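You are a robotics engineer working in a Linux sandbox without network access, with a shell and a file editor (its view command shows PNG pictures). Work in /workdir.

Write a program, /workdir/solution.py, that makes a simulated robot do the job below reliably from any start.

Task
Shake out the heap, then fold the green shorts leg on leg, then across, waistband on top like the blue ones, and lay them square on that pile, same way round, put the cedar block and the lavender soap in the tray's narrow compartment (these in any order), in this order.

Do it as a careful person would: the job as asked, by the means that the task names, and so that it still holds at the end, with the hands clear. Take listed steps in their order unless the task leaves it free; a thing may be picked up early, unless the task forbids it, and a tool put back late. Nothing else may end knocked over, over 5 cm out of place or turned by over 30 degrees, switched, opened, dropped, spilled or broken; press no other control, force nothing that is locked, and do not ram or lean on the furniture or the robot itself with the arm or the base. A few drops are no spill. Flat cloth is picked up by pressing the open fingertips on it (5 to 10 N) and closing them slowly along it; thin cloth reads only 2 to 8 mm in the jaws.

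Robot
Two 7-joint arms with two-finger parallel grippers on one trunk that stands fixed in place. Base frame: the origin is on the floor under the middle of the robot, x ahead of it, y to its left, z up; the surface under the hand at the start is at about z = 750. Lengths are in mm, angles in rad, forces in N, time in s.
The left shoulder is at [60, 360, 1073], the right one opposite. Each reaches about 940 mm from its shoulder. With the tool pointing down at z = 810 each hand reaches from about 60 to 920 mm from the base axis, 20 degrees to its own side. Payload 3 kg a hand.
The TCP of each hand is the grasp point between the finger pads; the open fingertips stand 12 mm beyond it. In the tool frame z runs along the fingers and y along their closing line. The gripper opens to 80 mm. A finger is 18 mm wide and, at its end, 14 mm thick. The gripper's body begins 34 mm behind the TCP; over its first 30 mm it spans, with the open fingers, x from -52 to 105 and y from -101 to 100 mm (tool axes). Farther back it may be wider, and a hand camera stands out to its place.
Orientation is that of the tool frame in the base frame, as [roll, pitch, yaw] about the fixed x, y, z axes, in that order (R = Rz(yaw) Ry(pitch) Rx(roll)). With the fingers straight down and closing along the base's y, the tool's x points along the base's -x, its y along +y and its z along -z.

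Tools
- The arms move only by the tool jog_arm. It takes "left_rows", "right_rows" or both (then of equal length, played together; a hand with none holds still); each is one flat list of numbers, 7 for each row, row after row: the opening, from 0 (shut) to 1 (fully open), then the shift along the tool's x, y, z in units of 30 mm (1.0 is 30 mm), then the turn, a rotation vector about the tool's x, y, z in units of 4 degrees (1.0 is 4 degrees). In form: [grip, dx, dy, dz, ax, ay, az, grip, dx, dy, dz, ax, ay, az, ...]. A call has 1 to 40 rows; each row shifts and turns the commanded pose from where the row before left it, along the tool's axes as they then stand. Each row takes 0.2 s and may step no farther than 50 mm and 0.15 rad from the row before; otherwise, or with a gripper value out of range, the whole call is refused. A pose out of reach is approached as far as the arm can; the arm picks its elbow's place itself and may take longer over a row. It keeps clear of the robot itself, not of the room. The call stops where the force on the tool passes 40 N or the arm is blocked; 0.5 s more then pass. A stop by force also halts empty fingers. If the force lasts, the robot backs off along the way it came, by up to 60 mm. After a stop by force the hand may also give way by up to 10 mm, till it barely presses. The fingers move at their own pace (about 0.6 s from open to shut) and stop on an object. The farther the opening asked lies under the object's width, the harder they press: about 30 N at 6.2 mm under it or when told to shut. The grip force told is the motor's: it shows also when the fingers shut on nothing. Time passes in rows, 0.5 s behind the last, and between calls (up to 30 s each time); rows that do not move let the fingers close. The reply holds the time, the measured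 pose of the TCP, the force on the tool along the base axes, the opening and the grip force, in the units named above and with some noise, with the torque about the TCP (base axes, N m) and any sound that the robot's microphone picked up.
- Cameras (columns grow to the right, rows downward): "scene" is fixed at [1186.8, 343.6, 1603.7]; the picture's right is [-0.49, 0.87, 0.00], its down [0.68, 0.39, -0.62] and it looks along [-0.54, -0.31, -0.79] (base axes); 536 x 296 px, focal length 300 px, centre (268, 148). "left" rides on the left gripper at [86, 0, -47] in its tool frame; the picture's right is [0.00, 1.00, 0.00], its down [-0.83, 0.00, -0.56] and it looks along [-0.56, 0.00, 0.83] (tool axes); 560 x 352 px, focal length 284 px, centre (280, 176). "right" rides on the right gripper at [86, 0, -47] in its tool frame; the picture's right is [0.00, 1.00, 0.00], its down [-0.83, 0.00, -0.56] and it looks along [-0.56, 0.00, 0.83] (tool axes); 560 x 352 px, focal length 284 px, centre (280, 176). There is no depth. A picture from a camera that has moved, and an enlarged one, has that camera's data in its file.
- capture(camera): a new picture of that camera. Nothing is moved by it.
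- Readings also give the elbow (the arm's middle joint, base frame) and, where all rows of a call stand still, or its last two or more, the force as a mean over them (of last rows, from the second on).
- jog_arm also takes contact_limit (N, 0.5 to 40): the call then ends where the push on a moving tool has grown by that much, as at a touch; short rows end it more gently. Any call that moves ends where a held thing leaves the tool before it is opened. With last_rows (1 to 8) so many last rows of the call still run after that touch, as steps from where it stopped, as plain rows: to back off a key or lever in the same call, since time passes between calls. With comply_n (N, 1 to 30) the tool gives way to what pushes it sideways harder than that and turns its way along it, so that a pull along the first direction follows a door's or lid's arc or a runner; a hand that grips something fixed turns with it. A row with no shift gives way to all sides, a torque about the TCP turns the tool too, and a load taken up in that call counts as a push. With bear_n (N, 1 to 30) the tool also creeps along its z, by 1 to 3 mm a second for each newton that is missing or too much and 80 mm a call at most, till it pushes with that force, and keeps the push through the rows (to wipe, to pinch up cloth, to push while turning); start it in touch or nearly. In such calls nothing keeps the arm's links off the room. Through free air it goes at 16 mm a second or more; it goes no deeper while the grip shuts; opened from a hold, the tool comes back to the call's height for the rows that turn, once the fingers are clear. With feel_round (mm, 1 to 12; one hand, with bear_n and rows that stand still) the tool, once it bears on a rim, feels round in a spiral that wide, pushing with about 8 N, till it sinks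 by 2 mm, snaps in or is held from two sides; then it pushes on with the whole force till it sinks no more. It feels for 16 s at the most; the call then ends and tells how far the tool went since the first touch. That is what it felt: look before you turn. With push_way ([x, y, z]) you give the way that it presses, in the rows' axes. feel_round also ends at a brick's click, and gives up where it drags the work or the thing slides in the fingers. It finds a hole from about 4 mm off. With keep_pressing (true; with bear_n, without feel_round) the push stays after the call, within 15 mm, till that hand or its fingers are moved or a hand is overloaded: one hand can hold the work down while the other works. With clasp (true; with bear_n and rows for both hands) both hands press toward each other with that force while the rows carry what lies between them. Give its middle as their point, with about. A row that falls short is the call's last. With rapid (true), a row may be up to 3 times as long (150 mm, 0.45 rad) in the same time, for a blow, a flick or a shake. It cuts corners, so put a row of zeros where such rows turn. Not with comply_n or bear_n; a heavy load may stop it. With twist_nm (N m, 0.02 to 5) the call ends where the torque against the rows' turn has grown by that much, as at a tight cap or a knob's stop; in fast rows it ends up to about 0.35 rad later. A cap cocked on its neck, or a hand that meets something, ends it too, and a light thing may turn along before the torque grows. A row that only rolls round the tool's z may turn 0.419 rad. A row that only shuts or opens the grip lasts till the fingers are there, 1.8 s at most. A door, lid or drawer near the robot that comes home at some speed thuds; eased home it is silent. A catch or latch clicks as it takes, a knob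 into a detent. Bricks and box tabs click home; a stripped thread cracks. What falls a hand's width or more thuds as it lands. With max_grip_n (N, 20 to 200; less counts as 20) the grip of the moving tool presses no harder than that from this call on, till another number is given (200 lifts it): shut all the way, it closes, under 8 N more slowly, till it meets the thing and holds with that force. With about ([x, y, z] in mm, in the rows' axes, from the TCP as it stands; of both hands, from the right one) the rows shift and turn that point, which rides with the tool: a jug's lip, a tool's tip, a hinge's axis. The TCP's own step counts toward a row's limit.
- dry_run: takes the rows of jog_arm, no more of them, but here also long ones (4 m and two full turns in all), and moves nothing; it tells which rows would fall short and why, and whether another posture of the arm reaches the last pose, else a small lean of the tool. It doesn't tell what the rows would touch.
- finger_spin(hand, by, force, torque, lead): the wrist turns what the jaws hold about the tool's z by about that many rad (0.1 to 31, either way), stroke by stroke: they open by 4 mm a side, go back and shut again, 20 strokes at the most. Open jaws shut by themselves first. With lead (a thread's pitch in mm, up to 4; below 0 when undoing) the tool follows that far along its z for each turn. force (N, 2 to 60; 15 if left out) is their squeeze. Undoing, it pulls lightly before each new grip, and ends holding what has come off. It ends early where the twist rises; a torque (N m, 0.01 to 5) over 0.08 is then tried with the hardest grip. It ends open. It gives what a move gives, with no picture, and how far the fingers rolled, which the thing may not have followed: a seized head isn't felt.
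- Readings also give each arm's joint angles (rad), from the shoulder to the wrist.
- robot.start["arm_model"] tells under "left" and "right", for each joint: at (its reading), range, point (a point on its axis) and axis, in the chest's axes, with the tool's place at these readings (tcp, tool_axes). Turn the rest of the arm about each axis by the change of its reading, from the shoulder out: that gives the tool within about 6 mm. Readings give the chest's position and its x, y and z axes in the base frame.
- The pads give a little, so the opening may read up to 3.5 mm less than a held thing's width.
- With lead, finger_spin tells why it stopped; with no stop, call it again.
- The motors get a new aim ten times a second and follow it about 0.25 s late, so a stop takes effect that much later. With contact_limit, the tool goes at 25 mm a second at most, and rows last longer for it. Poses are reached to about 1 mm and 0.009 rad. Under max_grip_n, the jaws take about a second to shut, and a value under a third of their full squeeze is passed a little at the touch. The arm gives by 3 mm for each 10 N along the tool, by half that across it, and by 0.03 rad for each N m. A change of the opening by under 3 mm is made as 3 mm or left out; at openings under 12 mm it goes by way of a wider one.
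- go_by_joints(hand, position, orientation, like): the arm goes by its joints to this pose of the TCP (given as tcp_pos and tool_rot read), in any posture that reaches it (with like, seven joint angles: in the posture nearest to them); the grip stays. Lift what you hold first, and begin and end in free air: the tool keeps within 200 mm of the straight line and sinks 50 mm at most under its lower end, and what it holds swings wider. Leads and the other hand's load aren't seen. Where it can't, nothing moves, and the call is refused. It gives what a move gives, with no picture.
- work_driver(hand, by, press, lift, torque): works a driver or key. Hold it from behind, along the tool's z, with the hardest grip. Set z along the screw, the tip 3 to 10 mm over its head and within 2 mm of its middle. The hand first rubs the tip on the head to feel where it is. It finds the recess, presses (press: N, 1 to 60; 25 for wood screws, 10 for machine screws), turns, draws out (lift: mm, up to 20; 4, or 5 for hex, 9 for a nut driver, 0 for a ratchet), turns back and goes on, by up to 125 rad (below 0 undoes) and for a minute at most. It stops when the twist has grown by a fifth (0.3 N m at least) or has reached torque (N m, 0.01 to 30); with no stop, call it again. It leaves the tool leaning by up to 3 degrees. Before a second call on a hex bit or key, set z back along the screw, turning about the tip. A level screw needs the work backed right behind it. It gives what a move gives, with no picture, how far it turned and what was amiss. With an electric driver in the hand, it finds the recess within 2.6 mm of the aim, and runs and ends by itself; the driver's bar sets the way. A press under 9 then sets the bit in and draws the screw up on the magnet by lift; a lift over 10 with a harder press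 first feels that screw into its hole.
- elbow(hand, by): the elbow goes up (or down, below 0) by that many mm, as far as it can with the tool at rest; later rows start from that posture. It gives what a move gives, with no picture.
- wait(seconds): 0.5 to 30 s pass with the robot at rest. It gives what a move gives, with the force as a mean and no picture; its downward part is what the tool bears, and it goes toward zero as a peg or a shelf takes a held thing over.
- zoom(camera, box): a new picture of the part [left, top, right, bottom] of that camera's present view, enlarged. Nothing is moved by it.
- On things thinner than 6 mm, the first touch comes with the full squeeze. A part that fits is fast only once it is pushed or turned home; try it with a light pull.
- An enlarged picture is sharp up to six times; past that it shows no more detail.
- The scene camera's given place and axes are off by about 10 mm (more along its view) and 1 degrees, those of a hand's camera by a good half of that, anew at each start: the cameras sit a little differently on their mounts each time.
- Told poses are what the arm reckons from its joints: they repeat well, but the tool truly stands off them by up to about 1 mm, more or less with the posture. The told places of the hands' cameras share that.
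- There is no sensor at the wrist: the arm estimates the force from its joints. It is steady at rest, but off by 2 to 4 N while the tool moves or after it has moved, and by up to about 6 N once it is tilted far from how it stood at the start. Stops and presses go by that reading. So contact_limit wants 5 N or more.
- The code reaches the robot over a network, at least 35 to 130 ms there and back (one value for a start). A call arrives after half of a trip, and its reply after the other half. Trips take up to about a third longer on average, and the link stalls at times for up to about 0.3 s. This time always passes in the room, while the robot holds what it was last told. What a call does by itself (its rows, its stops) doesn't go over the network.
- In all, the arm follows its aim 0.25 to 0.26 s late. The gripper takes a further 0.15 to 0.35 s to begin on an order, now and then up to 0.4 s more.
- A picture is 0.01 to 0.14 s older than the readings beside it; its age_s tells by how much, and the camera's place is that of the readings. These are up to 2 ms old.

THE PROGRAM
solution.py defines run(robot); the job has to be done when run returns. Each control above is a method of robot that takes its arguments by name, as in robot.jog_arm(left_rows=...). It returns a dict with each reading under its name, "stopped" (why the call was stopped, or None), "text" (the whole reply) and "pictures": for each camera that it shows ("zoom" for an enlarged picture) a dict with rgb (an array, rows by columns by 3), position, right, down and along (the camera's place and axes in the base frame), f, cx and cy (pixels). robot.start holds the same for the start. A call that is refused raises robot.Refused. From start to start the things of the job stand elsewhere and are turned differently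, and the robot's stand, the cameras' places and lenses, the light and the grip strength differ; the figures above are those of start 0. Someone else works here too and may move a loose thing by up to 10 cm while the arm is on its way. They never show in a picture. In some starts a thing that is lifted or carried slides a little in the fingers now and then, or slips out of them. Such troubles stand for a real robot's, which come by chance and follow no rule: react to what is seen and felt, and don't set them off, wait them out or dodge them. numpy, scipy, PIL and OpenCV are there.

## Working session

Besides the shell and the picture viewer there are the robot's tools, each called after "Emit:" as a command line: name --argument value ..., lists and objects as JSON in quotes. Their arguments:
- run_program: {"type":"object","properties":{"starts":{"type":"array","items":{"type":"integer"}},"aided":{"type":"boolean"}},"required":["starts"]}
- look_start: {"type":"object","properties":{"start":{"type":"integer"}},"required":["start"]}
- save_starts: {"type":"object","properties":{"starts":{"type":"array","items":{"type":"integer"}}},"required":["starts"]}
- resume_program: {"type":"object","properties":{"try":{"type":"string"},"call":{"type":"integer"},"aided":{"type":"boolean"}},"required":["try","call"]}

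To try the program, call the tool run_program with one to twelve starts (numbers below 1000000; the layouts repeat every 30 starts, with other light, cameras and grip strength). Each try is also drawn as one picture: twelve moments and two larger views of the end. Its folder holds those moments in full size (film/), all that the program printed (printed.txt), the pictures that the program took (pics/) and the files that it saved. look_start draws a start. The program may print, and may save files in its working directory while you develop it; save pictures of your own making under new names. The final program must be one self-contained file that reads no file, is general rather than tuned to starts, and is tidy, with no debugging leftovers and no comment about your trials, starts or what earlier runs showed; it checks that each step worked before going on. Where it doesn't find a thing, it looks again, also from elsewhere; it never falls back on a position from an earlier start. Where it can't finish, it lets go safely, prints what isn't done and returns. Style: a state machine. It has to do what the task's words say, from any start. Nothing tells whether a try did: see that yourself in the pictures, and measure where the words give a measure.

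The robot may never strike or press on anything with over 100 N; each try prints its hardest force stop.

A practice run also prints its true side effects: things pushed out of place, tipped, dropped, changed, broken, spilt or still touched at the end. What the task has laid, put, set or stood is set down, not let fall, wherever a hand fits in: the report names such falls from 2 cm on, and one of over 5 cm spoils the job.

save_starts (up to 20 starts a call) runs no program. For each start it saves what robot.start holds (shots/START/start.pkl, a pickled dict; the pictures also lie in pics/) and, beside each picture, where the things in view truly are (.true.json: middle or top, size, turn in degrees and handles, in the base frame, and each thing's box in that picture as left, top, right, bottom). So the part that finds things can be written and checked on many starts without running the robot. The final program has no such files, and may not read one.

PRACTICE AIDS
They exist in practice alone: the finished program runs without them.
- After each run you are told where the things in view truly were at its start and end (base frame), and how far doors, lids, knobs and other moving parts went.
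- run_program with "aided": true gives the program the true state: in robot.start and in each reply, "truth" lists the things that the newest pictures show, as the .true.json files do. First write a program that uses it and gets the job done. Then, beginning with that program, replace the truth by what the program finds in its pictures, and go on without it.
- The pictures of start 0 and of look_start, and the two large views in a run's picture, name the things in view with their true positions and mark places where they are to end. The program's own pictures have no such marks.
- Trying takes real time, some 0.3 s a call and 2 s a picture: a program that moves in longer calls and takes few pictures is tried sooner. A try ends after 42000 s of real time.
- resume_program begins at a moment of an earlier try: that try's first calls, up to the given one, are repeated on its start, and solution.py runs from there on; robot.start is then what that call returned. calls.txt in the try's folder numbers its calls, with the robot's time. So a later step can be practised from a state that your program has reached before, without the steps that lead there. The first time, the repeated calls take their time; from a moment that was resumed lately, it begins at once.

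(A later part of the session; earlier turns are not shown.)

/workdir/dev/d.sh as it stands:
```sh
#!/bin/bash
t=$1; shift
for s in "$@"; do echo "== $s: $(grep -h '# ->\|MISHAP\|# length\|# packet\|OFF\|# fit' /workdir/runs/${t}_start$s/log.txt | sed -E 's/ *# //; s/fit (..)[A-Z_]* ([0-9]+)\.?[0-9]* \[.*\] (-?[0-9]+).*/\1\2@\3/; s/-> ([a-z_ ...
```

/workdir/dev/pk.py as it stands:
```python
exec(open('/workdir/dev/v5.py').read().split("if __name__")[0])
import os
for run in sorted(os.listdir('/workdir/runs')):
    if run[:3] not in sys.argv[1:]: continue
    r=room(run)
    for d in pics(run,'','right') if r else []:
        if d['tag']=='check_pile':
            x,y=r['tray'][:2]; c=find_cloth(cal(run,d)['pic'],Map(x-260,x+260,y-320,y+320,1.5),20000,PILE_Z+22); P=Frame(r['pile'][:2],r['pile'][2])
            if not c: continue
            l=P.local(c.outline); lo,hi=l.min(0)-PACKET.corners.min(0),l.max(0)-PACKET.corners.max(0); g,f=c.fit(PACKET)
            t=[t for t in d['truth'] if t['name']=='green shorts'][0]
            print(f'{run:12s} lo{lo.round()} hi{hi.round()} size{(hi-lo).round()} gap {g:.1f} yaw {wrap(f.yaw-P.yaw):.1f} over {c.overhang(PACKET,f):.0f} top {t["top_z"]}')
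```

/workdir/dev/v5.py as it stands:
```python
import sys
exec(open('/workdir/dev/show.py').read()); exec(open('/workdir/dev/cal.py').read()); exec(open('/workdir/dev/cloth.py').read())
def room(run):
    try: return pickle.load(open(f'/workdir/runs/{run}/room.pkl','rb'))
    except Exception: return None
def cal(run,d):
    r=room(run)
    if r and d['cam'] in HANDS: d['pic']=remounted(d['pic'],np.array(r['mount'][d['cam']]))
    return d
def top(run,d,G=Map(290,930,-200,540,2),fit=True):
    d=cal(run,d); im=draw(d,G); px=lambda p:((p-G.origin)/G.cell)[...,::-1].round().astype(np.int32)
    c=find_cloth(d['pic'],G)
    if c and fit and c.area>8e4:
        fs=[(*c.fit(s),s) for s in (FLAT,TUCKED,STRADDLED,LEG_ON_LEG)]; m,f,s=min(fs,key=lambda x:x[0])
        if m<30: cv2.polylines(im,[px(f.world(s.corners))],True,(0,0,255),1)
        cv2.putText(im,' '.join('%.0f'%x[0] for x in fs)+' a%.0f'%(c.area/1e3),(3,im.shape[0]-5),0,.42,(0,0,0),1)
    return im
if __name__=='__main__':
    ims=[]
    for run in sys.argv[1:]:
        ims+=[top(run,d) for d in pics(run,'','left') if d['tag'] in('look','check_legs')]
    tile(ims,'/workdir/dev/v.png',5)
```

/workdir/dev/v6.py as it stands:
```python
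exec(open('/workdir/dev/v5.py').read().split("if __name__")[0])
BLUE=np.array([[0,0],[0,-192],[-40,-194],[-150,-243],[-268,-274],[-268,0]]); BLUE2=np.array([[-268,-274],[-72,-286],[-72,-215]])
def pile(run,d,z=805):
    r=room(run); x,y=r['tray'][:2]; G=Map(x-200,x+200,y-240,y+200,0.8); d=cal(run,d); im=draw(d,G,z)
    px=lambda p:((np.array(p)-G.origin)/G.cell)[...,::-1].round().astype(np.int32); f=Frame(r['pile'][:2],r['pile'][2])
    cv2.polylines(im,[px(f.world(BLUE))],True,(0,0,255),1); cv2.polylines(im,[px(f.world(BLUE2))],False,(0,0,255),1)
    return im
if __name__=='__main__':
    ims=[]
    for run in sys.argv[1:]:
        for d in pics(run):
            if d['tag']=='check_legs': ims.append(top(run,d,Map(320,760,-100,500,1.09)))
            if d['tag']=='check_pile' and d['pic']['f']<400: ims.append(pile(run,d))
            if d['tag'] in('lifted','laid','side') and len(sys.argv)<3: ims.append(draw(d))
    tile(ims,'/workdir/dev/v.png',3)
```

Emit:
run_program --starts '[83,61,62,65,72,74,60,63,69,77,79,87]' --aided true

```text
start 83: the program ran to its end; ended at 799 s after 323 calls; force stops 0; side effects: none; picture: runs/026_start83/film.png
truly, at the start (base frame, mm): green shorts middle [626.0, 67.0, 781.0], its own corners (two of the hem, then the upper outer ends) [[580.0, 108.0, 751.0], [600.0, 0.0, 751.0], [611.0, -11.0, 783.0], [520.0, 65.0, 752.0]], the middle of its top edge [660.0, -13.0, 807.0], 22% lying open; cedar block middle [845.0, -204.0, 761.0], turned -75.0 degrees; tray's narrow compartment top [587.0, -238.0, 756.0], turned -91.0 degrees; lavender soap middle [836.0, -369.0, 762.0], turned -101.0 degrees
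truly, at the end (base frame, mm): green shorts middle [720.0, 121.0, 759.0], its own corners (two of the hem, then the upper outer ends) [[908.0, 341.0, 755.0], [780.0, -146.0, 759.0], [565.0, -97.0, 764.0], [481.0, 252.0, 760.0]], the middle of its top edge [523.0, 79.0, 767.0], 64% lying open; cedar block middle [845.0, -207.0, 761.0], turned -76.0 degrees; tray's narrow compartment top [587.0, -238.0, 756.0], turned -91.0 degrees; lavender soap middle [836.0, -369.0, 762.0], turned -101.0 degrees; folded blue shorts middle [586.0, -452.0, 780.0], turned -90.0 degrees; pine linen tray middle [585.0, -407.0, 762.0], turned -91.0 degrees; folded blue shorts middle [569.0, -464.0, 764.0], turned -91.0 degrees
Not done: fold the green shorts and lay them square on the pile; put the cedar block in the narrow compartment; put the lavender soap in the narrow compartment.

start 61: the program ran to its end; ended at 280 s after 115 calls; force stops 0; side effects: none; picture: runs/026_start61/film.png
truly, at the start (base frame, mm): green shorts middle [576.0, 117.0, 781.0], its own corners (two of the hem, then the upper outer ends) [[530.0, 158.0, 751.0], [550.0, 51.0, 751.0], [561.0, 39.0, 783.0], [470.0, 115.0, 752.0]], the middle of its top edge [610.0, 37.0, 807.0], 22% lying open; cedar block middle [778.0, -206.0, 761.0], turned -113.0 degrees; tray's narrow compartment top [556.0, -186.0, 756.0], turned -90.0 degrees; lavender soap middle [781.0, -306.0, 762.0], turned -97.0 degrees; folded blue shorts middle [556.0, -400.0, 780.0], turned -90.0 degrees; pine linen tray middle [555.0, -355.0, 762.0], turned -90.0 degrees; folded blue shorts middle [539.0, -412.0, 764.0], turned -91.0 degrees
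truly, at the end (base frame, mm): green shorts middle [528.0, -372.0, 800.0], its own corners (two of the hem, then the upper outer ends) [[584.0, -510.0, 790.0], [607.0, -514.0, 799.0], [675.0, -403.0, 790.0], [654.0, -438.0, 831.0]], the middle of its top edge [669.0, -272.0, 820.0], 29% lying open; cedar block middle [510.0, -184.0, 767.0], turned -91.0 degrees; tray's narrow compartment top [556.0, -186.0, 756.0], turned -90.0 degrees; lavender soap middle [631.0, -181.0, 768.0], turned -1.0 degrees; folded blue shorts middle [555.0, -400.0, 780.0], turned -90.0 degrees; folded blue shorts middle [539.0, -412.0, 764.0], turned -91.0 degrees; pine linen tray middle [555.0, -355.0, 762.0], turned -90.0 degrees
The job is done.

start 62: the program ran to its end; ended at 772 s after 321 calls; force stops 1, the hardest at 40 N; side effects: none; picture: runs/026_start62/film.png
truly, at the start (base frame, mm): green shorts middle [574.0, 115.0, 781.0], its own corners (two of the hem, then the upper outer ends) [[527.0, 129.0, 751.0], [537.0, 7.0, 751.0], [646.0, -6.0, 755.0], [672.0, 154.0, 752.0]], the middle of its top edge [599.0, 44.0, 751.0], 19% lying open; cedar block middle [770.0, -140.0, 761.0], turned -85.0 degrees; tray's narrow compartment top [545.0, -226.0, 756.0], turned -91.0 degrees; lavender soap middle [772.0, -308.0, 762.0], turned -61.0 degrees; folded blue shorts middle [544.0, -440.0, 780.0], turned -90.0 degrees; pine linen tray middle [543.0, -395.0, 762.0], turned -91.0 degrees; folded blue shorts middle [527.0, -452.0, 764.0], turned -91.0 degrees
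truly, at the end (base frame, mm): green shorts middle [589.0, 210.0, 759.0], its own corners (two of the hem, then the upper outer ends) [[812.0, -84.0, 778.0], [841.0, 416.0, 770.0], [411.0, 279.0, 753.0], [356.0, 57.0, 768.0]], the middle of its top edge [361.0, 236.0, 756.0], 61% lying open; cedar block middle [770.0, -145.0, 761.0], turned -81.0 degrees; tray's narrow compartment top [545.0, -226.0, 756.0], turned -91.0 degrees; lavender soap middle [772.0, -308.0, 762.0], turned -61.0 degrees; folded blue shorts middle [544.0, -440.0, 780.0], turned -90.0 degrees; folded blue shorts middle [527.0, -452.0, 764.0], turned -91.0 degrees; pine linen tray middle [543.0, -395.0, 762.0], turned -91.0 degrees
Not done: fold the green shorts and lay them square on the pile; put the cedar block in the narrow compartment; put the lavender soap in the narrow compartment.

start 65: the program ran to its end; ended at 783 s after 337 calls; force stops 0; side effects: none; picture: runs/026_start65/film.png
truly, at the start (base frame, mm): green shorts middle [576.0, 117.0, 781.0], its own corners (two of the hem, then the upper outer ends) [[530.0, 158.0, 751.0], [550.0, 50.0, 751.0], [561.0, 39.0, 783.0], [470.0, 115.0, 752.0]], the middle of its top edge [610.0, 37.0, 807.0], 22% lying open; cedar block middle [791.0, -153.0, 761.0], turned -86.0 degrees; tray's narrow compartment top [546.0, -189.0, 756.0], turned -89.0 degrees; lavender soap middle [770.0, -306.0, 762.0], turned -72.0 degrees; pine linen tray middle [547.0, -358.0, 762.0], turned -89.0 degrees; folded blue shorts middle [549.0, -402.0, 780.0], turned -89.0 degrees; folded blue shorts middle [533.0, -414.0, 764.0], turned -90.0 degrees
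truly, at the end (base frame, mm): green shorts middle [530.0, -371.0, 801.0], its own corners (two of the hem, then the upper outer ends) [[622.0, -495.0, 807.0], [563.0, -516.0, 800.0], [667.0, -427.0, 829.0], [669.0, -436.0, 789.0]], the middle of its top edge [684.0, -275.0, 794.0], 28% lying open; cedar block middle [791.0, -153.0, 761.0], turned -86.0 degrees; tray's narrow compartment top [546.0, -189.0, 756.0], turned -89.0 degrees; lavender soap middle [770.0, -306.0, 762.0], turned -72.0 degrees; folded blue shorts middle [549.0, -402.0, 780.0], turned -89.0 degrees; folded blue shorts middle [533.0, -414.0, 764.0], turned -90.0 degrees; pine linen tray middle [547.0, -358.0, 762.0], turned -89.0 degrees
Not done: fold the green shorts and lay them square on the pile; put the cedar block in the narrow compartment; put the lavender soap in the narrow compartment.

start 72: the program ran to its end; ended at 271 s after 123 calls; force stops 0; side effects: none; picture: runs/026_start72/film.png
truly, at the start (base frame, mm): green shorts middle [584.0, 103.0, 781.0], its own corners (two of the hem, then the upper outer ends) [[630.0, 62.0, 751.0], [610.0, 169.0, 751.0], [600.0, 181.0, 783.0], [690.0, 105.0, 752.0]], the middle of its top edge [550.0, 183.0, 807.0], 22% lying open; cedar block middle [765.0, -128.0, 761.0], turned -66.0 degrees; tray's narrow compartment top [534.0, -219.0, 756.0], turned -91.0 degrees; lavender soap middle [777.0, -263.0, 762.0], turned -77.0 degrees; folded blue shorts middle [534.0, -433.0, 780.0], turned -90.0 degrees; pine linen tray middle [533.0, -388.0, 762.0], turned -91.0 degrees; folded blue shorts middle [517.0, -445.0, 764.0], turned -91.0 degrees
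truly, at the end (base frame, mm): green shorts middle [502.0, -406.0, 801.0], its own corners (two of the hem, then the upper outer ends) [[544.0, -555.0, 791.0], [589.0, -536.0, 809.0], [634.0, -453.0, 792.0], [640.0, -468.0, 823.0]], the middle of its top edge [646.0, -295.0, 824.0], 28% lying open; cedar block middle [489.0, -215.0, 767.0], turned -91.0 degrees; tray's narrow compartment top [534.0, -219.0, 756.0], turned -91.0 degrees; lavender soap middle [610.0, -221.0, 768.0], turned 89.0 degrees; folded blue shorts middle [534.0, -433.0, 780.0], turned -90.0 degrees; folded blue shorts middle [517.0, -445.0, 764.0], turned -91.0 degrees; pine linen tray middle [533.0, -388.0, 762.0], turned -91.0 degrees
The job is done.

start 74: the program ran to its end; ended at 738 s after 301 calls; force stops 0; side effects: none; picture: runs/026_start74/film.png
truly, at the start (base frame, mm): green shorts middle [576.0, 117.0, 781.0], its own corners (two of the hem, then the upper outer ends) [[530.0, 158.0, 751.0], [550.0, 50.0, 751.0], [561.0, 39.0, 783.0], [470.0, 115.0, 752.0]], the middle of its top edge [610.0, 37.0, 807.0], 22% lying open; cedar block middle [786.0, -152.0, 761.0], turned -102.0 degrees; tray's narrow compartment top [540.0, -220.0, 756.0], turned -89.0 degrees; lavender soap middle [782.0, -263.0, 762.0], turned -94.0 degrees; folded blue shorts middle [545.0, -434.0, 780.0], turned -88.0 degrees; pine linen tray middle [543.0, -389.0, 762.0], turned -89.0 degrees; folded blue shorts middle [529.0, -444.0, 764.0], turned -90.0 degrees
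truly, at the end (base frame, mm): green shorts middle [525.0, -410.0, 799.0], its own corners (two of the hem, then the upper outer ends) [[580.0, -537.0, 794.0], [610.0, -554.0, 800.0], [682.0, -448.0, 793.0], [655.0, -471.0, 824.0]], the middle of its top edge [670.0, -306.0, 815.0], 29% lying open; cedar block middle [495.0, -224.0, 767.0], turned 92.0 degrees; tray's narrow compartment top [540.0, -220.0, 756.0], turned -89.0 degrees; lavender soap middle [614.0, -208.0, 768.0], turned 1.0 degrees; folded blue shorts middle [545.0, -434.0, 780.0], turned -88.0 degrees; folded blue shorts middle [529.0, -444.0, 764.0], turned -90.0 degrees; pine linen tray middle [543.0, -389.0, 762.0], turned -89.0 degrees
The job is done.

start 60: the program ran to its end; ended at 794 s after 341 calls; force stops 0; side effects: none; picture: runs/026_start60/film.png
truly, at the start (base frame, mm): green shorts middle [586.0, 105.0, 781.0], its own corners (two of the hem, then the upper outer ends) [[633.0, 90.0, 751.0], [623.0, 212.0, 751.0], [514.0, 225.0, 755.0], [488.0, 66.0, 752.0]], the middle of its top edge [561.0, 175.0, 751.0], 19% lying open; cedar block middle [776.0, -200.0, 761.0], turned -108.0 degrees; tray's narrow compartment top [552.0, -178.0, 756.0], turned -92.0 degrees; lavender soap middle [777.0, -335.0, 762.0], turned -93.0 degrees; folded blue shorts middle [545.0, -392.0, 780.0], turned -92.0 degrees; pine linen tray middle [545.0, -347.0, 762.0], turned -92.0 degrees; folded blue shorts middle [527.0, -402.0, 764.0], turned -93.0 degrees
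truly, at the end (base frame, mm): green shorts middle [681.0, 194.0, 759.0], its own corners (two of the hem, then the upper outer ends) [[805.0, -80.0, 765.0], [835.0, 465.0, 758.0], [442.0, 307.0, 766.0], [585.0, -36.0, 773.0]], the middle of its top edge [497.0, 118.0, 752.0], 58% lying open; cedar block middle [776.0, -200.0, 761.0], turned -108.0 degrees; tray's narrow compartment top [552.0, -178.0, 756.0], turned -92.0 degrees; lavender soap middle [777.0, -335.0, 762.0], turned -93.0 degrees; folded blue shorts middle [545.0, -392.0, 780.0], turned -92.0 degrees; folded blue shorts middle [527.0, -402.0, 764.0], turned -93.0 degrees; pine linen tray middle [545.0, -347.0, 762.0], turned -92.0 degrees
Not done: fold the green shorts and lay them square on the pile; put the cedar block in the narrow compartment; put the lavender soap in the narrow compartment.

start 63: the program ran to its end; ended at 780 s after 320 calls; force stops 0; side effects: none; picture: runs/026_start63/film.png
truly, at the start (base frame, mm): green shorts middle [584.0, 103.0, 781.0], its own corners (two of the hem, then the upper outer ends) [[630.0, 62.0, 751.0], [610.0, 169.0, 751.0], [600.0, 181.0, 783.0], [690.0, 105.0, 752.0]], the middle of its top edge [550.0, 183.0, 807.0], 22% lying open; cedar block middle [792.0, -179.0, 761.0], turned -70.0 degrees; tray's narrow compartment top [550.0, -181.0, 756.0], turned -90.0 degrees; lavender soap middle [797.0, -331.0, 762.0], turned -102.0 degrees; folded blue shorts middle [551.0, -395.0, 780.0], turned -89.0 degrees; pine linen tray middle [550.0, -350.0, 762.0], turned -90.0 degrees; folded blue shorts middle [535.0, -407.0, 764.0], turned -91.0 degrees
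truly, at the end (base frame, mm): green shorts middle [533.0, -371.0, 802.0], its own corners (two of the hem, then the upper outer ends) [[566.0, -515.0, 800.0], [582.0, -517.0, 822.0], [696.0, -396.0, 789.0], [677.0, -439.0, 808.0]], the middle of its top edge [673.0, -278.0, 808.0], 28% lying open; cedar block middle [792.0, -179.0, 761.0], turned -70.0 degrees; tray's narrow compartment top [550.0, -181.0, 756.0], turned -90.0 degrees; lavender soap middle [797.0, -331.0, 762.0], turned -102.0 degrees; folded blue shorts middle [551.0, -395.0, 780.0], turned -89.0 degrees; folded blue shorts middle [535.0, -407.0, 764.0], turned -91.0 degrees; pine linen tray middle [550.0, -350.0, 762.0], turned -90.0 degrees
Not done: fold the green shorts and lay them square on the pile; put the cedar block in the narrow compartment; put the lavender soap in the narrow compartment.

start 69: the program ran to its end; ended at 251 s after 118 calls; force stops 0; side effects: none; picture: runs/026_start69/film.png
truly, at the start (base frame, mm): green shorts middle [586.0, 105.0, 781.0], its own corners (two of the hem, then the upper outer ends) [[633.0, 90.0, 751.0], [623.0, 212.0, 751.0], [514.0, 225.0, 755.0], [488.0, 66.0, 752.0]], the middle of its top edge [561.0, 175.0, 751.0], 19% lying open; cedar block middle [798.0, -137.0, 761.0], turned -70.0 degrees; tray's narrow compartment top [543.0, -224.0, 756.0], turned -93.0 degrees; lavender soap middle [784.0, -300.0, 762.0], turned -84.0 degrees; folded blue shorts middle [535.0, -438.0, 780.0], turned -92.0 degrees; pine linen tray middle [536.0, -393.0, 762.0], turned -93.0 degrees; folded blue shorts middle [518.0, -448.0, 764.0], turned -93.0 degrees
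truly, at the end (base frame, mm): green shorts middle [518.0, -408.0, 799.0], its own corners (two of the hem, then the upper outer ends) [[555.0, -563.0, 792.0], [595.0, -553.0, 799.0], [667.0, -471.0, 798.0], [655.0, -469.0, 827.0]], the middle of its top edge [673.0, -298.0, 809.0], 29% lying open; cedar block middle [498.0, -223.0, 767.0], turned -92.0 degrees; tray's narrow compartment top [543.0, -224.0, 756.0], turned -93.0 degrees; lavender soap middle [618.0, -228.0, 768.0], turned -92.0 degrees; folded blue shorts middle [535.0, -438.0, 780.0], turned -92.0 degrees; folded blue shorts middle [518.0, -448.0, 764.0], turned -93.0 degrees; pine linen tray middle [536.0, -393.0, 762.0], turned -93.0 degrees
The job is done.

start 77: the program ran to its end; ended at 800 s after 320 calls; force stops 1, the hardest at 40 N; side effects: none; picture: runs/026_start77/film.png
truly, at the start (base frame, mm): green shorts middle [576.0, 117.0, 781.0], its own corners (two of the hem, then the upper outer ends) [[530.0, 158.0, 751.0], [550.0, 50.0, 751.0], [561.0, 39.0, 783.0], [470.0, 115.0, 752.0]], the middle of its top edge [610.0, 37.0, 807.0], 22% lying open; cedar block middle [772.0, -179.0, 761.0], turned -75.0 degrees; tray's narrow compartment top [535.0, -210.0, 756.0], turned -90.0 degrees; lavender soap middle [754.0, -272.0, 762.0], turned -101.0 degrees; folded blue shorts middle [536.0, -423.0, 780.0], turned -89.0 degrees; pine linen tray middle [535.0, -379.0, 762.0], turned -90.0 degrees; folded blue shorts middle [520.0, -435.0, 764.0], turned -91.0 degrees
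truly, at the end (base frame, mm): green shorts middle [804.0, 167.0, 771.0], its own corners (two of the hem, then the upper outer ends) [[852.0, 304.0, 764.0], [851.0, 344.0, 804.0], [731.0, 24.0, 789.0], [745.0, -28.0, 753.0]], the middle of its top edge [838.0, -79.0, 763.0], 21% lying open; cedar block middle [772.0, -179.0, 761.0], turned -75.0 degrees; tray's narrow compartment top [535.0, -210.0, 756.0], turned -90.0 degrees; lavender soap middle [754.0, -272.0, 762.0], turned -101.0 degrees; folded blue shorts middle [536.0, -423.0, 780.0], turned -89.0 degrees; folded blue shorts middle [520.0, -435.0, 764.0], turned -91.0 degrees; pine linen tray middle [535.0, -379.0, 762.0], turned -90.0 degrees
Not done: fold the green shorts and lay them square on the pile; put the cedar block in the narrow compartment; put the lavender soap in the narrow compartment.

start 79: the program ran to its end; ended at 793 s after 313 calls; force stops 0; side effects: none; picture: runs/026_start79/film.png
truly, at the start (base frame, mm): green shorts middle [576.0, 117.0, 781.0], its own corners (two of the hem, then the upper outer ends) [[530.0, 158.0, 751.0], [550.0, 50.0, 751.0], [561.0, 39.0, 783.0], [470.0, 115.0, 752.0]], the middle of its top edge [610.0, 37.0, 807.0], 22% lying open; cedar block middle [793.0, -132.0, 761.0], turned -108.0 degrees; tray's narrow compartment top [545.0, -177.0, 756.0], turned -92.0 degrees; lavender soap middle [783.0, -314.0, 762.0], turned -70.0 degrees; folded blue shorts middle [537.0, -390.0, 780.0], turned -92.0 degrees; pine linen tray middle [538.0, -345.0, 762.0], turned -92.0 degrees; folded blue shorts middle [520.0, -400.0, 764.0], turned -93.0 degrees
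truly, at the end (base frame, mm): green shorts middle [533.0, 207.0, 760.0], its own corners (two of the hem, then the upper outer ends) [[643.0, 112.0, 751.0], [612.0, -30.0, 753.0], [556.0, 393.0, 789.0], [556.0, 428.0, 756.0]], the middle of its top edge [402.0, 417.0, 751.0], 50% lying open; cedar block middle [793.0, -132.0, 761.0], turned -108.0 degrees; tray's narrow compartment top [545.0, -177.0, 756.0], turned -92.0 degrees; lavender soap middle [783.0, -314.0, 762.0], turned -70.0 degrees; folded blue shorts middle [537.0, -390.0, 780.0], turned -92.0 degrees; folded blue shorts middle [520.0, -400.0, 764.0], turned -93.0 degrees; pine linen tray middle [538.0, -345.0, 762.0], turned -92.0 degrees
Not done: fold the green shorts and lay them square on the pile; put the cedar block in the narrow compartment; put the lavender soap in the narrow compartment.

start 87: the program ran to its end; ended at 292 s after 141 calls; force stops 0; side effects: none; picture: runs/026_start87/film.png
truly, at the start (base frame, mm): green shorts middle [586.0, 105.0, 781.0], its own corners (two of the hem, then the upper outer ends) [[633.0, 90.0, 751.0], [623.0, 213.0, 751.0], [514.0, 226.0, 755.0], [488.0, 66.0, 752.0]], the middle of its top edge [561.0, 175.0, 751.0], 19% lying open; cedar block middle [798.0, -174.0, 761.0], turned -105.0 degrees; tray's narrow compartment top [541.0, -184.0, 756.0], turned -92.0 degrees; lavender soap middle [766.0, -308.0, 762.0], turned -92.0 degrees; folded blue shorts middle [534.0, -397.0, 780.0], turned -91.0 degrees; pine linen tray middle [534.0, -352.0, 762.0], turned -92.0 degrees; folded blue shorts middle [517.0, -408.0, 764.0], turned -93.0 degrees
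truly, at the end (base frame, mm): green shorts middle [517.0, -371.0, 799.0], its own corners (two of the hem, then the upper outer ends) [[620.0, -517.0, 803.0], [579.0, -507.0, 790.0], [645.0, -435.0, 834.0], [649.0, -399.0, 792.0]], the middle of its top edge [661.0, -266.0, 809.0], 29% lying open; cedar block middle [495.0, -171.0, 767.0], turned 177.0 degrees; tray's narrow compartment top [541.0, -184.0, 756.0], turned -92.0 degrees; lavender soap middle [615.0, -184.0, 768.0], turned -86.0 degrees; folded blue shorts middle [534.0, -397.0, 780.0], turned -91.0 degrees; folded blue shorts middle [517.0, -408.0, 764.0], turned -93.0 degrees; pine linen tray middle [534.0, -352.0, 762.0], turned -92.0 degrees
The job is done.
```

```bash
cd /workdir && dev/d.sh 026 83 62 65 74 60 63 77 79 | sed -E 's/packet \[[^]]*\] \[[^]]*\] [0-9.]+//g; s/>check_legs ; //g; s/ ;/;/g; s/>lift_heap/>HEAP/g'; python3 dev/pk.py 026
```

```text
== 83: >HEAP; len558 len648 FL32@-176 TU27@178 ST13@-175 >waist; FL22@2 TU12@1 >fold_legs; LE8@91 >HEAP; len519 len489 len471 len594 FL42@177 TU32@72 ST33@177 >hems; FL23@-179 TU25@-179 ST6@-177 >waist; FL24@1 TU8@3 >fold_legs; LE6@93 >fold_across; PA6@-1  False >HEAP; len594 len649 FL34@-174 TU29@-179 ST15@-173 >waist; FL20@3 TU9@3 >fold_legs; LE6@95 >fold_across; OFF MISHAP fold_across a move was stopped LE5@95 >fold_across; OFF MISHAP fold_across a move was stopped >HEAP; len524 len495 len481 len590 
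== 62: >HEAP; len569 len600 len596 FL57@157 TU53@137 ST43@165 >hems; FL58@-11 TU50@144 ST45@158 >hems; FL31@-168 TU29@-167 ST12@-171 >waist; FL24@-0 TU12@-1 >hems; FL22@-176 TU21@-172 ST9@-174 >waist; FL18@-2 TU10@-2 >fold_legs; LE6@92 >fold_across; PA6@0  False >HEAP; len576 len611 len584 len616 FL61@-53 TU52@-144 ST45@-161 >hems; FL26@-76 TU23@-76 ST14@-75 >waist; OFF MISHAP spread the cloth is not in the fingers FL26@-77 TU23@-77 ST14@-75 >waist; OFF MISHAP spread the cloth is not in the fingers >HEAP; len611 len636 FL43@-178 TU36@-74 ST34@-175 >hems; 
== 65: >HEAP; len540 len611 len683 FL24@-178 TU26@-179 ST5@-177 >waist; FL20@1 TU4@0 >fold_legs; LE8@94 >fold_across; PA7@0  False >HEAP; len474 len594 len596 FL64@39 TU54@47 ST49@160 >hems; MISHAP the corner is no longer there FL64@38 TU54@46 ST48@159 >hems; MISHAP the corner is no longer there >HEAP; MISHAP lift_heap the cloth is not in the fingers >HEAP; len621 len593 len654 FL42@-162 TU35@-171 ST24@-164 >hems; FL45@-178 TU35@-172 ST34@-175 >hems; FL41@-70 TU30@178 ST27@177 >seam; FL27@87 TU29@81 ST14@87 >hems; MISHAP the cloth is not in the fingers FL26@86 TU29@83 ST13@86 >hems; FL28@176 TU31@177 ST11@178 >waist; FL18@0 TU6@-0 >fold_legs; LE5@92 >fold_across; PA7@-1  False 
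== 74: >HEAP; len532 len682 FL23@174 TU28@177 ST6@176 >waist; FL21@1 TU13@2 >fold_legs; LE11@91 >HEAP; len485 len496 len648 FL22@178 TU31@176 ST7@178 >waist; FL25@0 TU11@-1 >hems; FL25@-179 TU15@-177 ST16@179 >waist; FL23@4 TU7@3 >fold_legs; MISHAP fold_legs the cloth is not in the fingers FL26@4 TU11@4 ST33@-91 >waist; FL17@0 TU12@-0 >fold_legs; MISHAP fold_legs the cloth is not in the fingers FL25@0 TU11@-2 ST31@-0 >hems; FL25@-178 TU20@-176 ST10@-177 >waist; FL17@2 TU4@1 >fold_legs; LE5@92 >fold_across; PA3@1  True MISHAP put_block a move was stopped 
== 60: >HEAP; len556 len635 FL53@54 TU45@53 ST40@165 >hems; FL25@83 TU26@83 ST13@85 >hems; MISHAP the cloth is not in the fingers FL24@83 TU26@82 ST13@84 >hems; MISHAP the cloth is not in the fingers >HEAP; len650 FL57@-48 TU49@-48 ST42@-162 >hems; FL62@-167 TU50@-158 ST53@-171 >hems; >HEAP; len627 len583 len622 FL67@-39 TU57@-142 ST53@-177 >hems; >HEAP; len601 len667 FL42@-177 TU36@-172 ST31@-174 >hems; FL34@174 TU22@178 ST19@175 >hems; FL25@179 TU27@-177 ST8@-179 >waist; MISHAP spread a move was stopped >HEAP; len616 len582 len558 len627 
== 63: >HEAP; len398 len582 len583 len599 FL53@49 TU41@168 ST37@178 >hems; FL31@90 TU21@-174 ST19@-176 >waist; FL15@0 TU11@1 >fold_legs; LE6@92 >fold_across; PA7@0  False >HEAP; len370 len489 len434 len493 OFF FL70@0 TU58@126 ST57@170 >hems; FL53@-177 TU42@-179 ST46@82 >hems; FL40@-170 TU24@-167 ST21@-172 >seam; FL49@-179 TU35@-177 ST38@-175 >HEAP; len592 len663 FL21@176 TU31@177 ST5@176 >waist; FL11@0 TU15@0 >fold_legs; LE3@88 >fold_across; PA6@-1  False 
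== 77: >HEAP; len538 len678 FL23@176 TU28@179 ST5@178 >waist; FL14@5 TU10@4 >fold_legs; LE6@93 >fold_across; PA7@-0  False >HEAP; len413 len544 len637 FL23@176 TU29@177 ST6@176 >waist; FL11@-2 TU17@-2 >fold_legs; LE8@89 >fold_across; PA7@1  False >HEAP; len489 len681 FL26@-179 TU30@-178 ST6@-179 >waist; FL11@-0 TU16@-1 >fold_legs; LE8@90 >fold_across; OFF MISHAP fold_across a move was stopped LE8@90 >fold_across; OFF MISHAP fold_across a move was stopped OFF >HEAP; len527 len512 len517 len478 OFF OFF 
== 79: >HEAP; len470 len588 len642 FL43@-178 TU35@-171 ST30@-175 >hems; FL26@176 TU25@178 ST10@177 >waist; FL15@-0 TU11@-1 >fold_legs; LE7@92 >fold_across; PA6@-6  False >HEAP; len493 len434 len533 len586 FL33@158 TU35@156 ST18@162 >hems; FL35@164 TU29@163 ST18@170 >waist; FL19@-6 TU11@-3 >fold_legs; MISHAP fold_legs a hand did not get over the cloth FL19@-6 TU11@-4 >fold_legs; OFF MISHAP fold_legs a move was stopped >HEAP; len606 len643 FL41@-177 TU34@-172 ST30@-175 >hems; FL32@177 TU21@177 ST15@179 >waist; FL26@-2 TU14@0 >fold_legs; 
026_start61  lo[-15.   6.] hi[-8.  2.] size[ 6. -4.] gap 3.8 yaw -0.3 over 4 top 842.0
026_start62  lo[-4. 11.] hi[3. 1.] size[  8. -10.] gap 6.7 yaw 0.8 over 7 top 840.0
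026_start63  lo[-6. 10.] hi[-1.  1.] size[ 5. -9.] gap 7.0 yaw 1.0 over 4 top 832.0
026_start63  lo[-3.  3.] hi[17. -8.] size[ 21. -11.] gap 6.4 yaw -1.0 over 18 top 830.0
026_start65  lo[-9. 10.] hi[1. 5.] size[10. -6.] gap 7.5 yaw -0.3 over 17 top 839.0
026_start65  lo[-3. 13.] hi[10.  1.] size[ 13. -12.] gap 7.1 yaw -1.6 over 8 top 835.0
026_start69  lo[-6.  9.] hi[4. 2.] size[ 9. -8.] gap 4.5 yaw 0.8 over 7 top 831.0
026_start72  lo[-13.   4.] hi[-10.   0.] size[ 2. -4.] gap 4.8 yaw 0.2 over 3 top 835.0
026_start74  lo[-12.   6.] hi[3. 1.] size[15. -5.] gap 3.7 yaw 0.9 over 8 top 837.0
026_start77  lo[-20.  12.] hi[-20.  -0.] size[ -1. -12.] gap 7.7 yaw -1.1 over 2 top 833.0
026_start77  lo[-10.  12.] hi[-8.  1.] size[  2. -10.] gap 7.5 yaw 1.8 over 4 top 828.0
026_start79  lo[ 2. -2.] hi[11. -2.] size[9. 0.] gap 6.7 yaw -3.5 over 4 top 824.0
026_start83  lo[-2.  9.] hi[ 7. -3.] size[  9. -13.] gap 6.8 yaw -0.5 over 7 top 838.0
026_start87  lo[-1.  2.] hi[-4.  0.] size[-4. -2.] gap 5.4 yaw 2.6 over 12 top 835.0
```

```bash
cd /workdir && python3 dev/v10.py 026 61 62 63 65 77 79 83
```

```text
(no output)
```

View /workdir/dev/v.png

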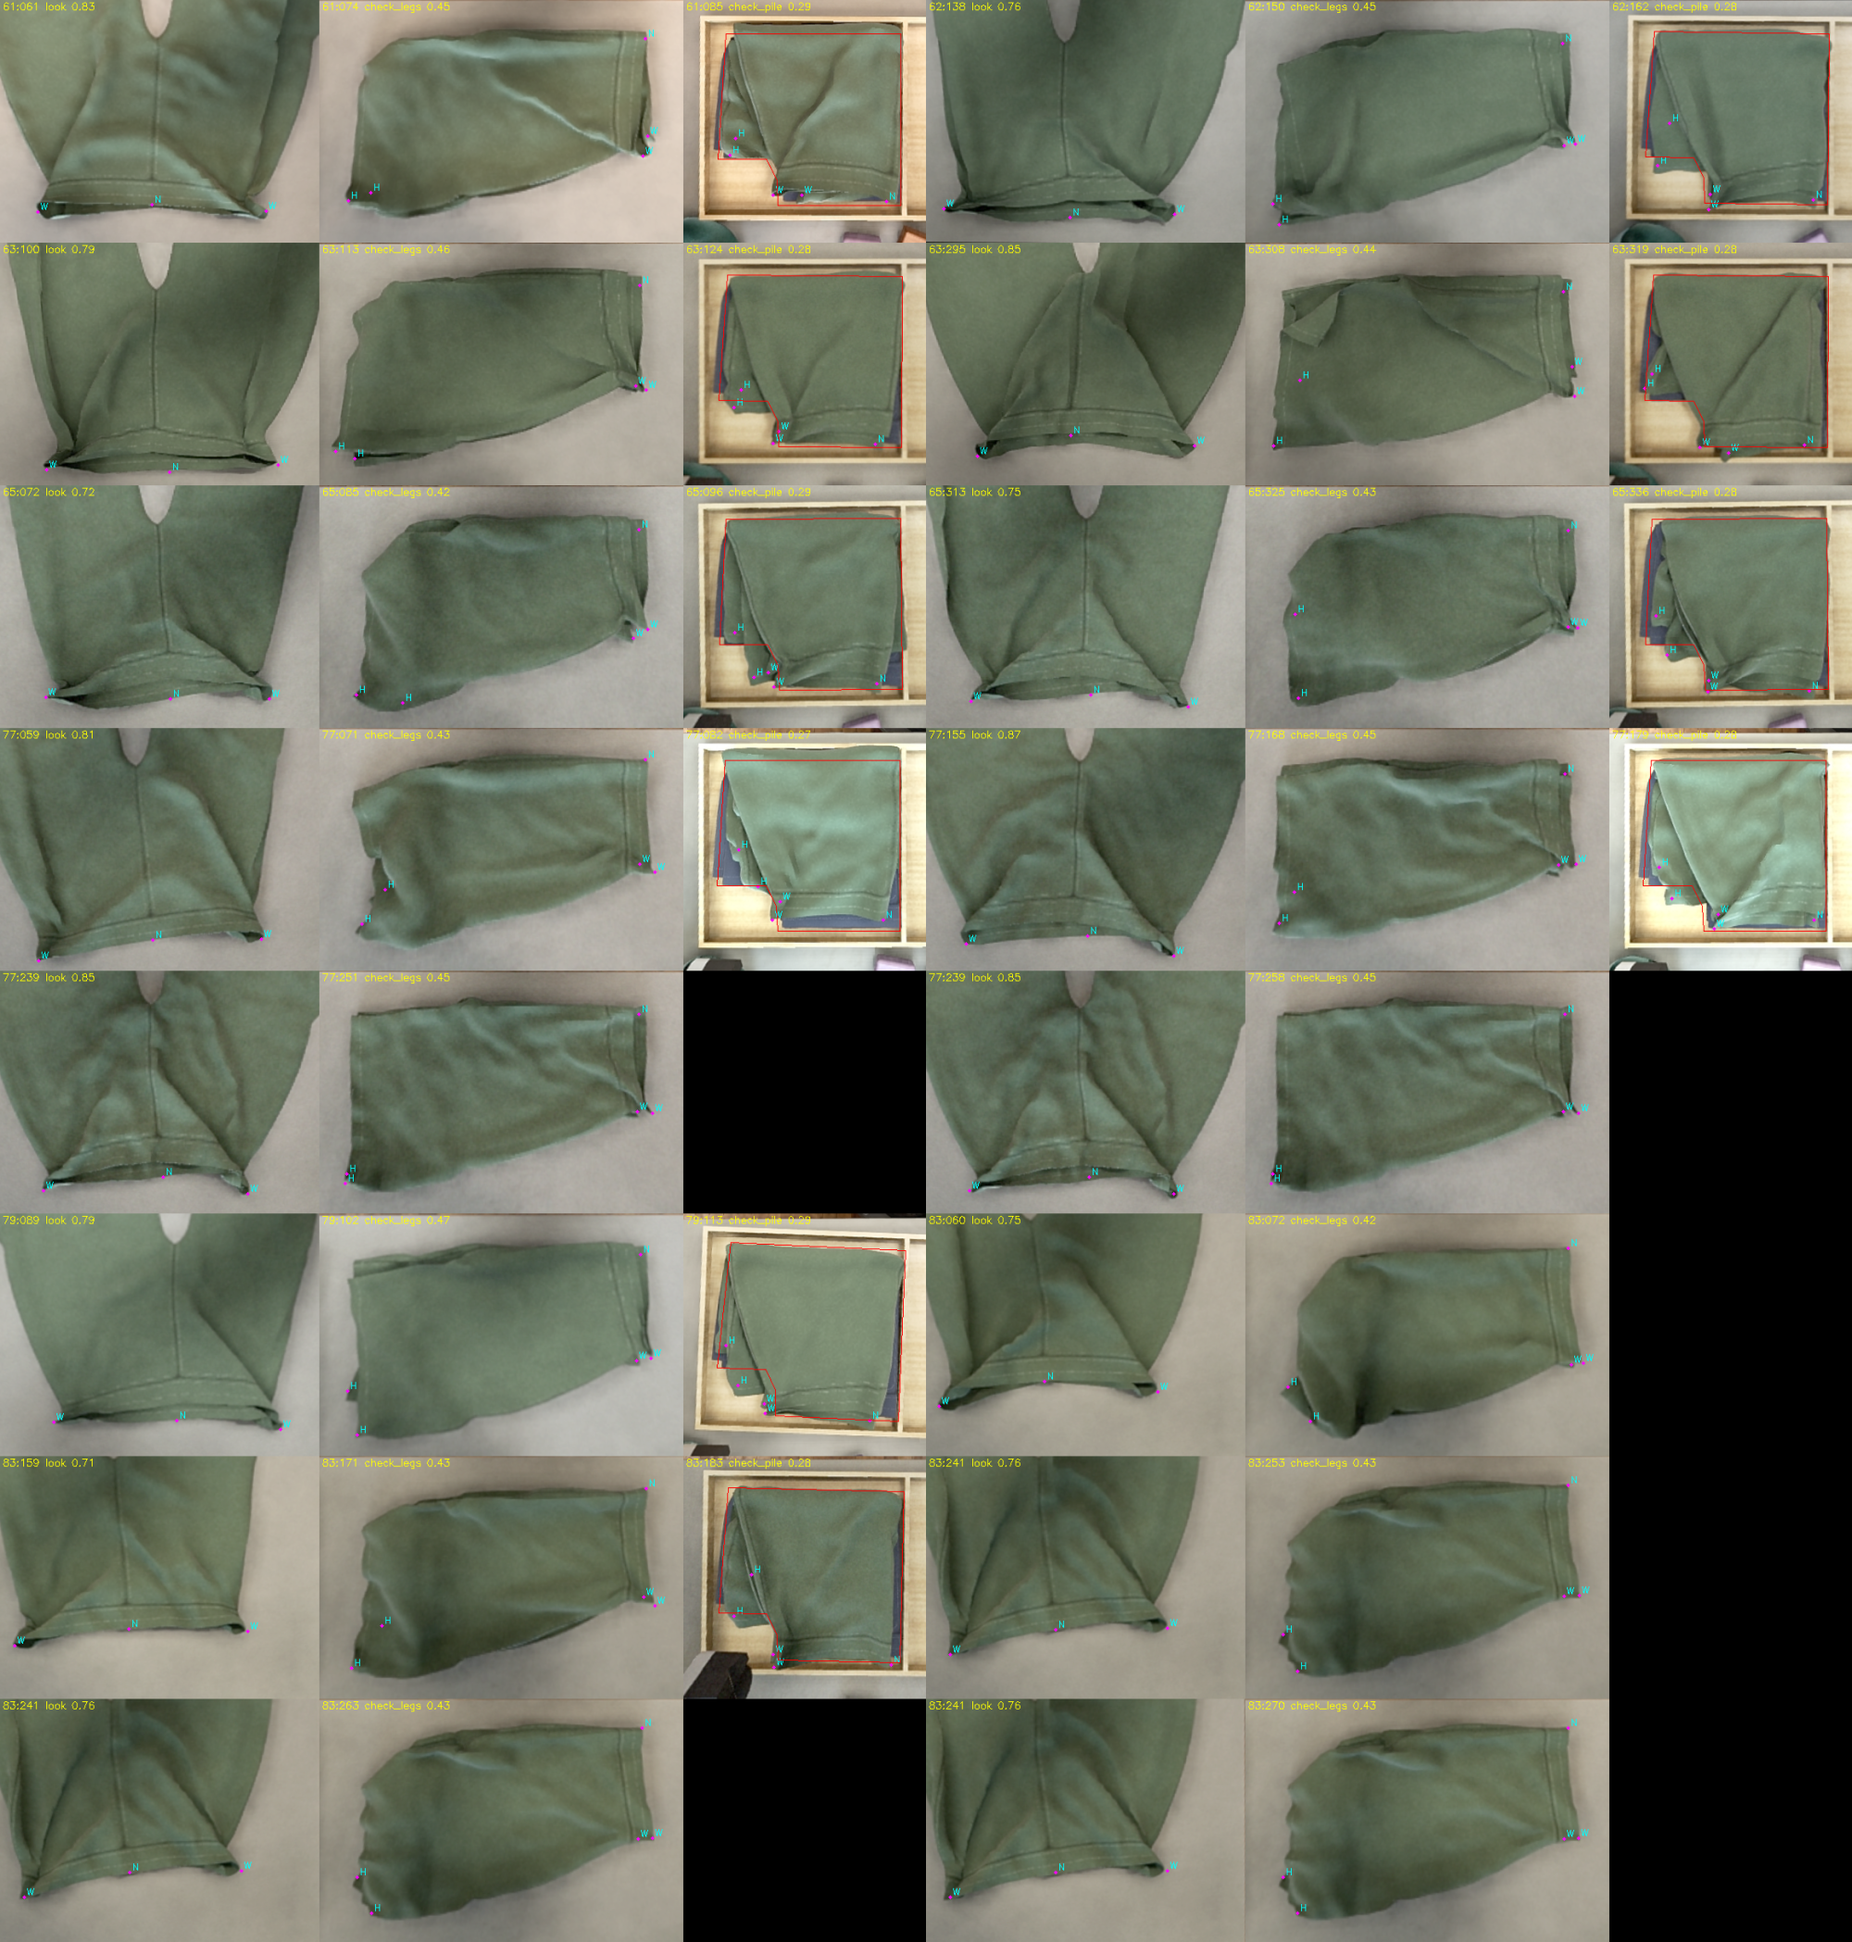

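```bash
cd /workdir && for s in 83 77 79 62; do echo == $s; grep -B1 -A0 'OFF' runs/026_start$s/log.txt | sed -E 's/\| [-0-9 /.]+//; s/ out of reach, approached as far as the arm can//g; s/array//g; s/  +/ /g; s/the arm would meet the other arm/MEET/g; s/ f\([^)]*\)//g; s/ [0-9.]+s [0-9]+r//; s/[()]//g' | grep -v '^--' | cut -c1-250; done
```

```text
== 83
[256] fold_across L453 88 805 g75.7 R670 108 799 g76.0 left hand: row 2 row 2: MEET; short by 8.0 mm and 0.0 rad
 # OFF {'left': [-7., -1., 31.], 0.006, [ 0.39, 0.34, 0.19, 2.45, -0.18, 0.36, 0.83], 'right': [-1., -0., 25.], 0.005, [ 0.25, 1.22, 0.72, 1.05, -0.77, 1.12, -2.29]}
[266] fold_across L439 87 818 g75.7 R669 108 801 g76.0 left hand: row 2 row 2: MEET; short by 26.0 mm and 0.0 rad
 # OFF {'left': [-21., -2., 44.], 0.007, [ 0.26, 0.3 , 0.32, 2.5 , -0.26, 0.37, 0.9 ], 'right': [-2., -1., 27.], 0.003, [ 0.42, 1.1 , 0.39, 1.1 , -0.41, 1.01, -2.41]}
== 77
[254] fold_across L391 149 814 g75.9 R621 151 798 g75.6 left hand: row 2 row 2: MEET; short by 22.0 mm and 0.0 rad
 # OFF {'left': [-19., 0., 40.], 0.01, [ 0.34, 0.16, 0.2 , 2.73, -0.1 , 0.26, 0.65], 'right': [-0., -2., 24.], 0.002, [ 0.67, 1.03, 0.1 , 1.18, -0.1 , 0.94, -2.37]}
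[263] fold_across L406 150 790 g7.0 R618 149 814 g9.8 left hand: row 2 row 2: MEET; short by 26.0 mm and 0.0 rad
 # OFF {'left': [-107., -106., -303.], 1.577, [ 0.39, 0.26, 0.12, 2.68, -0.15, 0.2 , 0.66], 'right': [ 105., 105., -279.], 1.579, [ 0.52, 1.02, 0.34, 1.2 , -0.36, 0.98, -2.25]}
[264] let_go L407 150 825 g7.0 R617 149 871 g9.8 left hand: row 1 row 1: MEET; short by 23.0 mm and 0.0 rad
 # OFF {'left': [-57., -29., -5.], 0.004, [ 0.22, 0.14, 0.29, 2.7 , -0.13, 0.3 , 0.65], 'right': [-59., -29., 41.], 0.194, [ 0.36, 0.98, 0.58, 1.21, -0.55, 1.1 , -2.16]}
[318] spread L802 376 790 g35.8 R800 -47 781 g36.1 
 # OFF {'left': [ 4., 4., 14.], 0.015, [ 0.16, 0.99, -0.25, 1.3 , 0.28, 0.87, -2.52], 'right': [2., 2., 5.], 0.008, [ 0.16, 1.23, 0.44, 0.96, -0.52, 0.91, -1.44]}
[319] spread L835 384 801 g36.1 R834 -50 799 g36.1 
 # OFF {'left': [ -3., 8., -14.], 0.031, [ 0.12, 1.11, -0.25, 1.04, 0.26, 1.02, -2.47], 'right': [ 1., -1., -2.], 0.005, [ 0.14, 1.23, 0.43, 0.97, -0.55, 0.72, -1.43]}
== 79
[225] fold_legs L815 203 838 g79.6 R519 241 832 g79.6 right hand: row 1 row 1: MEET; short by 8.0 mm and 0.0 rad
 # OFF {'right': [-4., -1., 60.], 0.006, [ 0.65, 1. , 0.4 , 1.22, -0.4 , 1. , 1.18]}
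== 62
[245] take_corners L691 64 1013 g75.7 R527 -85 973 g76.0 left hand: row 7 row 7: MEET; short by 30.0 mm and 0.157 rad right hand: row 7 row 7: MEET; short by 23.0 mm and 0.07 rad the left forearm leant on something, up to 7 N
 # OFF {'left': [-92., 48., 97.], 0.72, [ 2.72, -1.1 , -1.69, 1.49, -1.28, 1.56, -0.8 ], 'right': [ 1., -99., 57.], 0.362, [ 0.27, 0.26, 0.32, 1.97, -0.2 , 1.22, -0.27]}
[259] take_corners L689 65 1015 g76.0 R529 -85 975 g75.7 left hand: row 7 row 7: MEET; short by 34.0 mm and 0.175 rad right hand: row 7 row 7: MEET; short by 24.0 mm and 0.07 rad
 # OFF {'left': [-98., 51., 99.], 0.733, [ 2.73, -1.37, -1.42, 1.47, -1.57, 1.81, -0.71], 'right': [ 3., -99., 58.], 0.369, [ 0. , 0.29, 0.61, 1.96, -0.28, 1.23, -0.2 ]}
```

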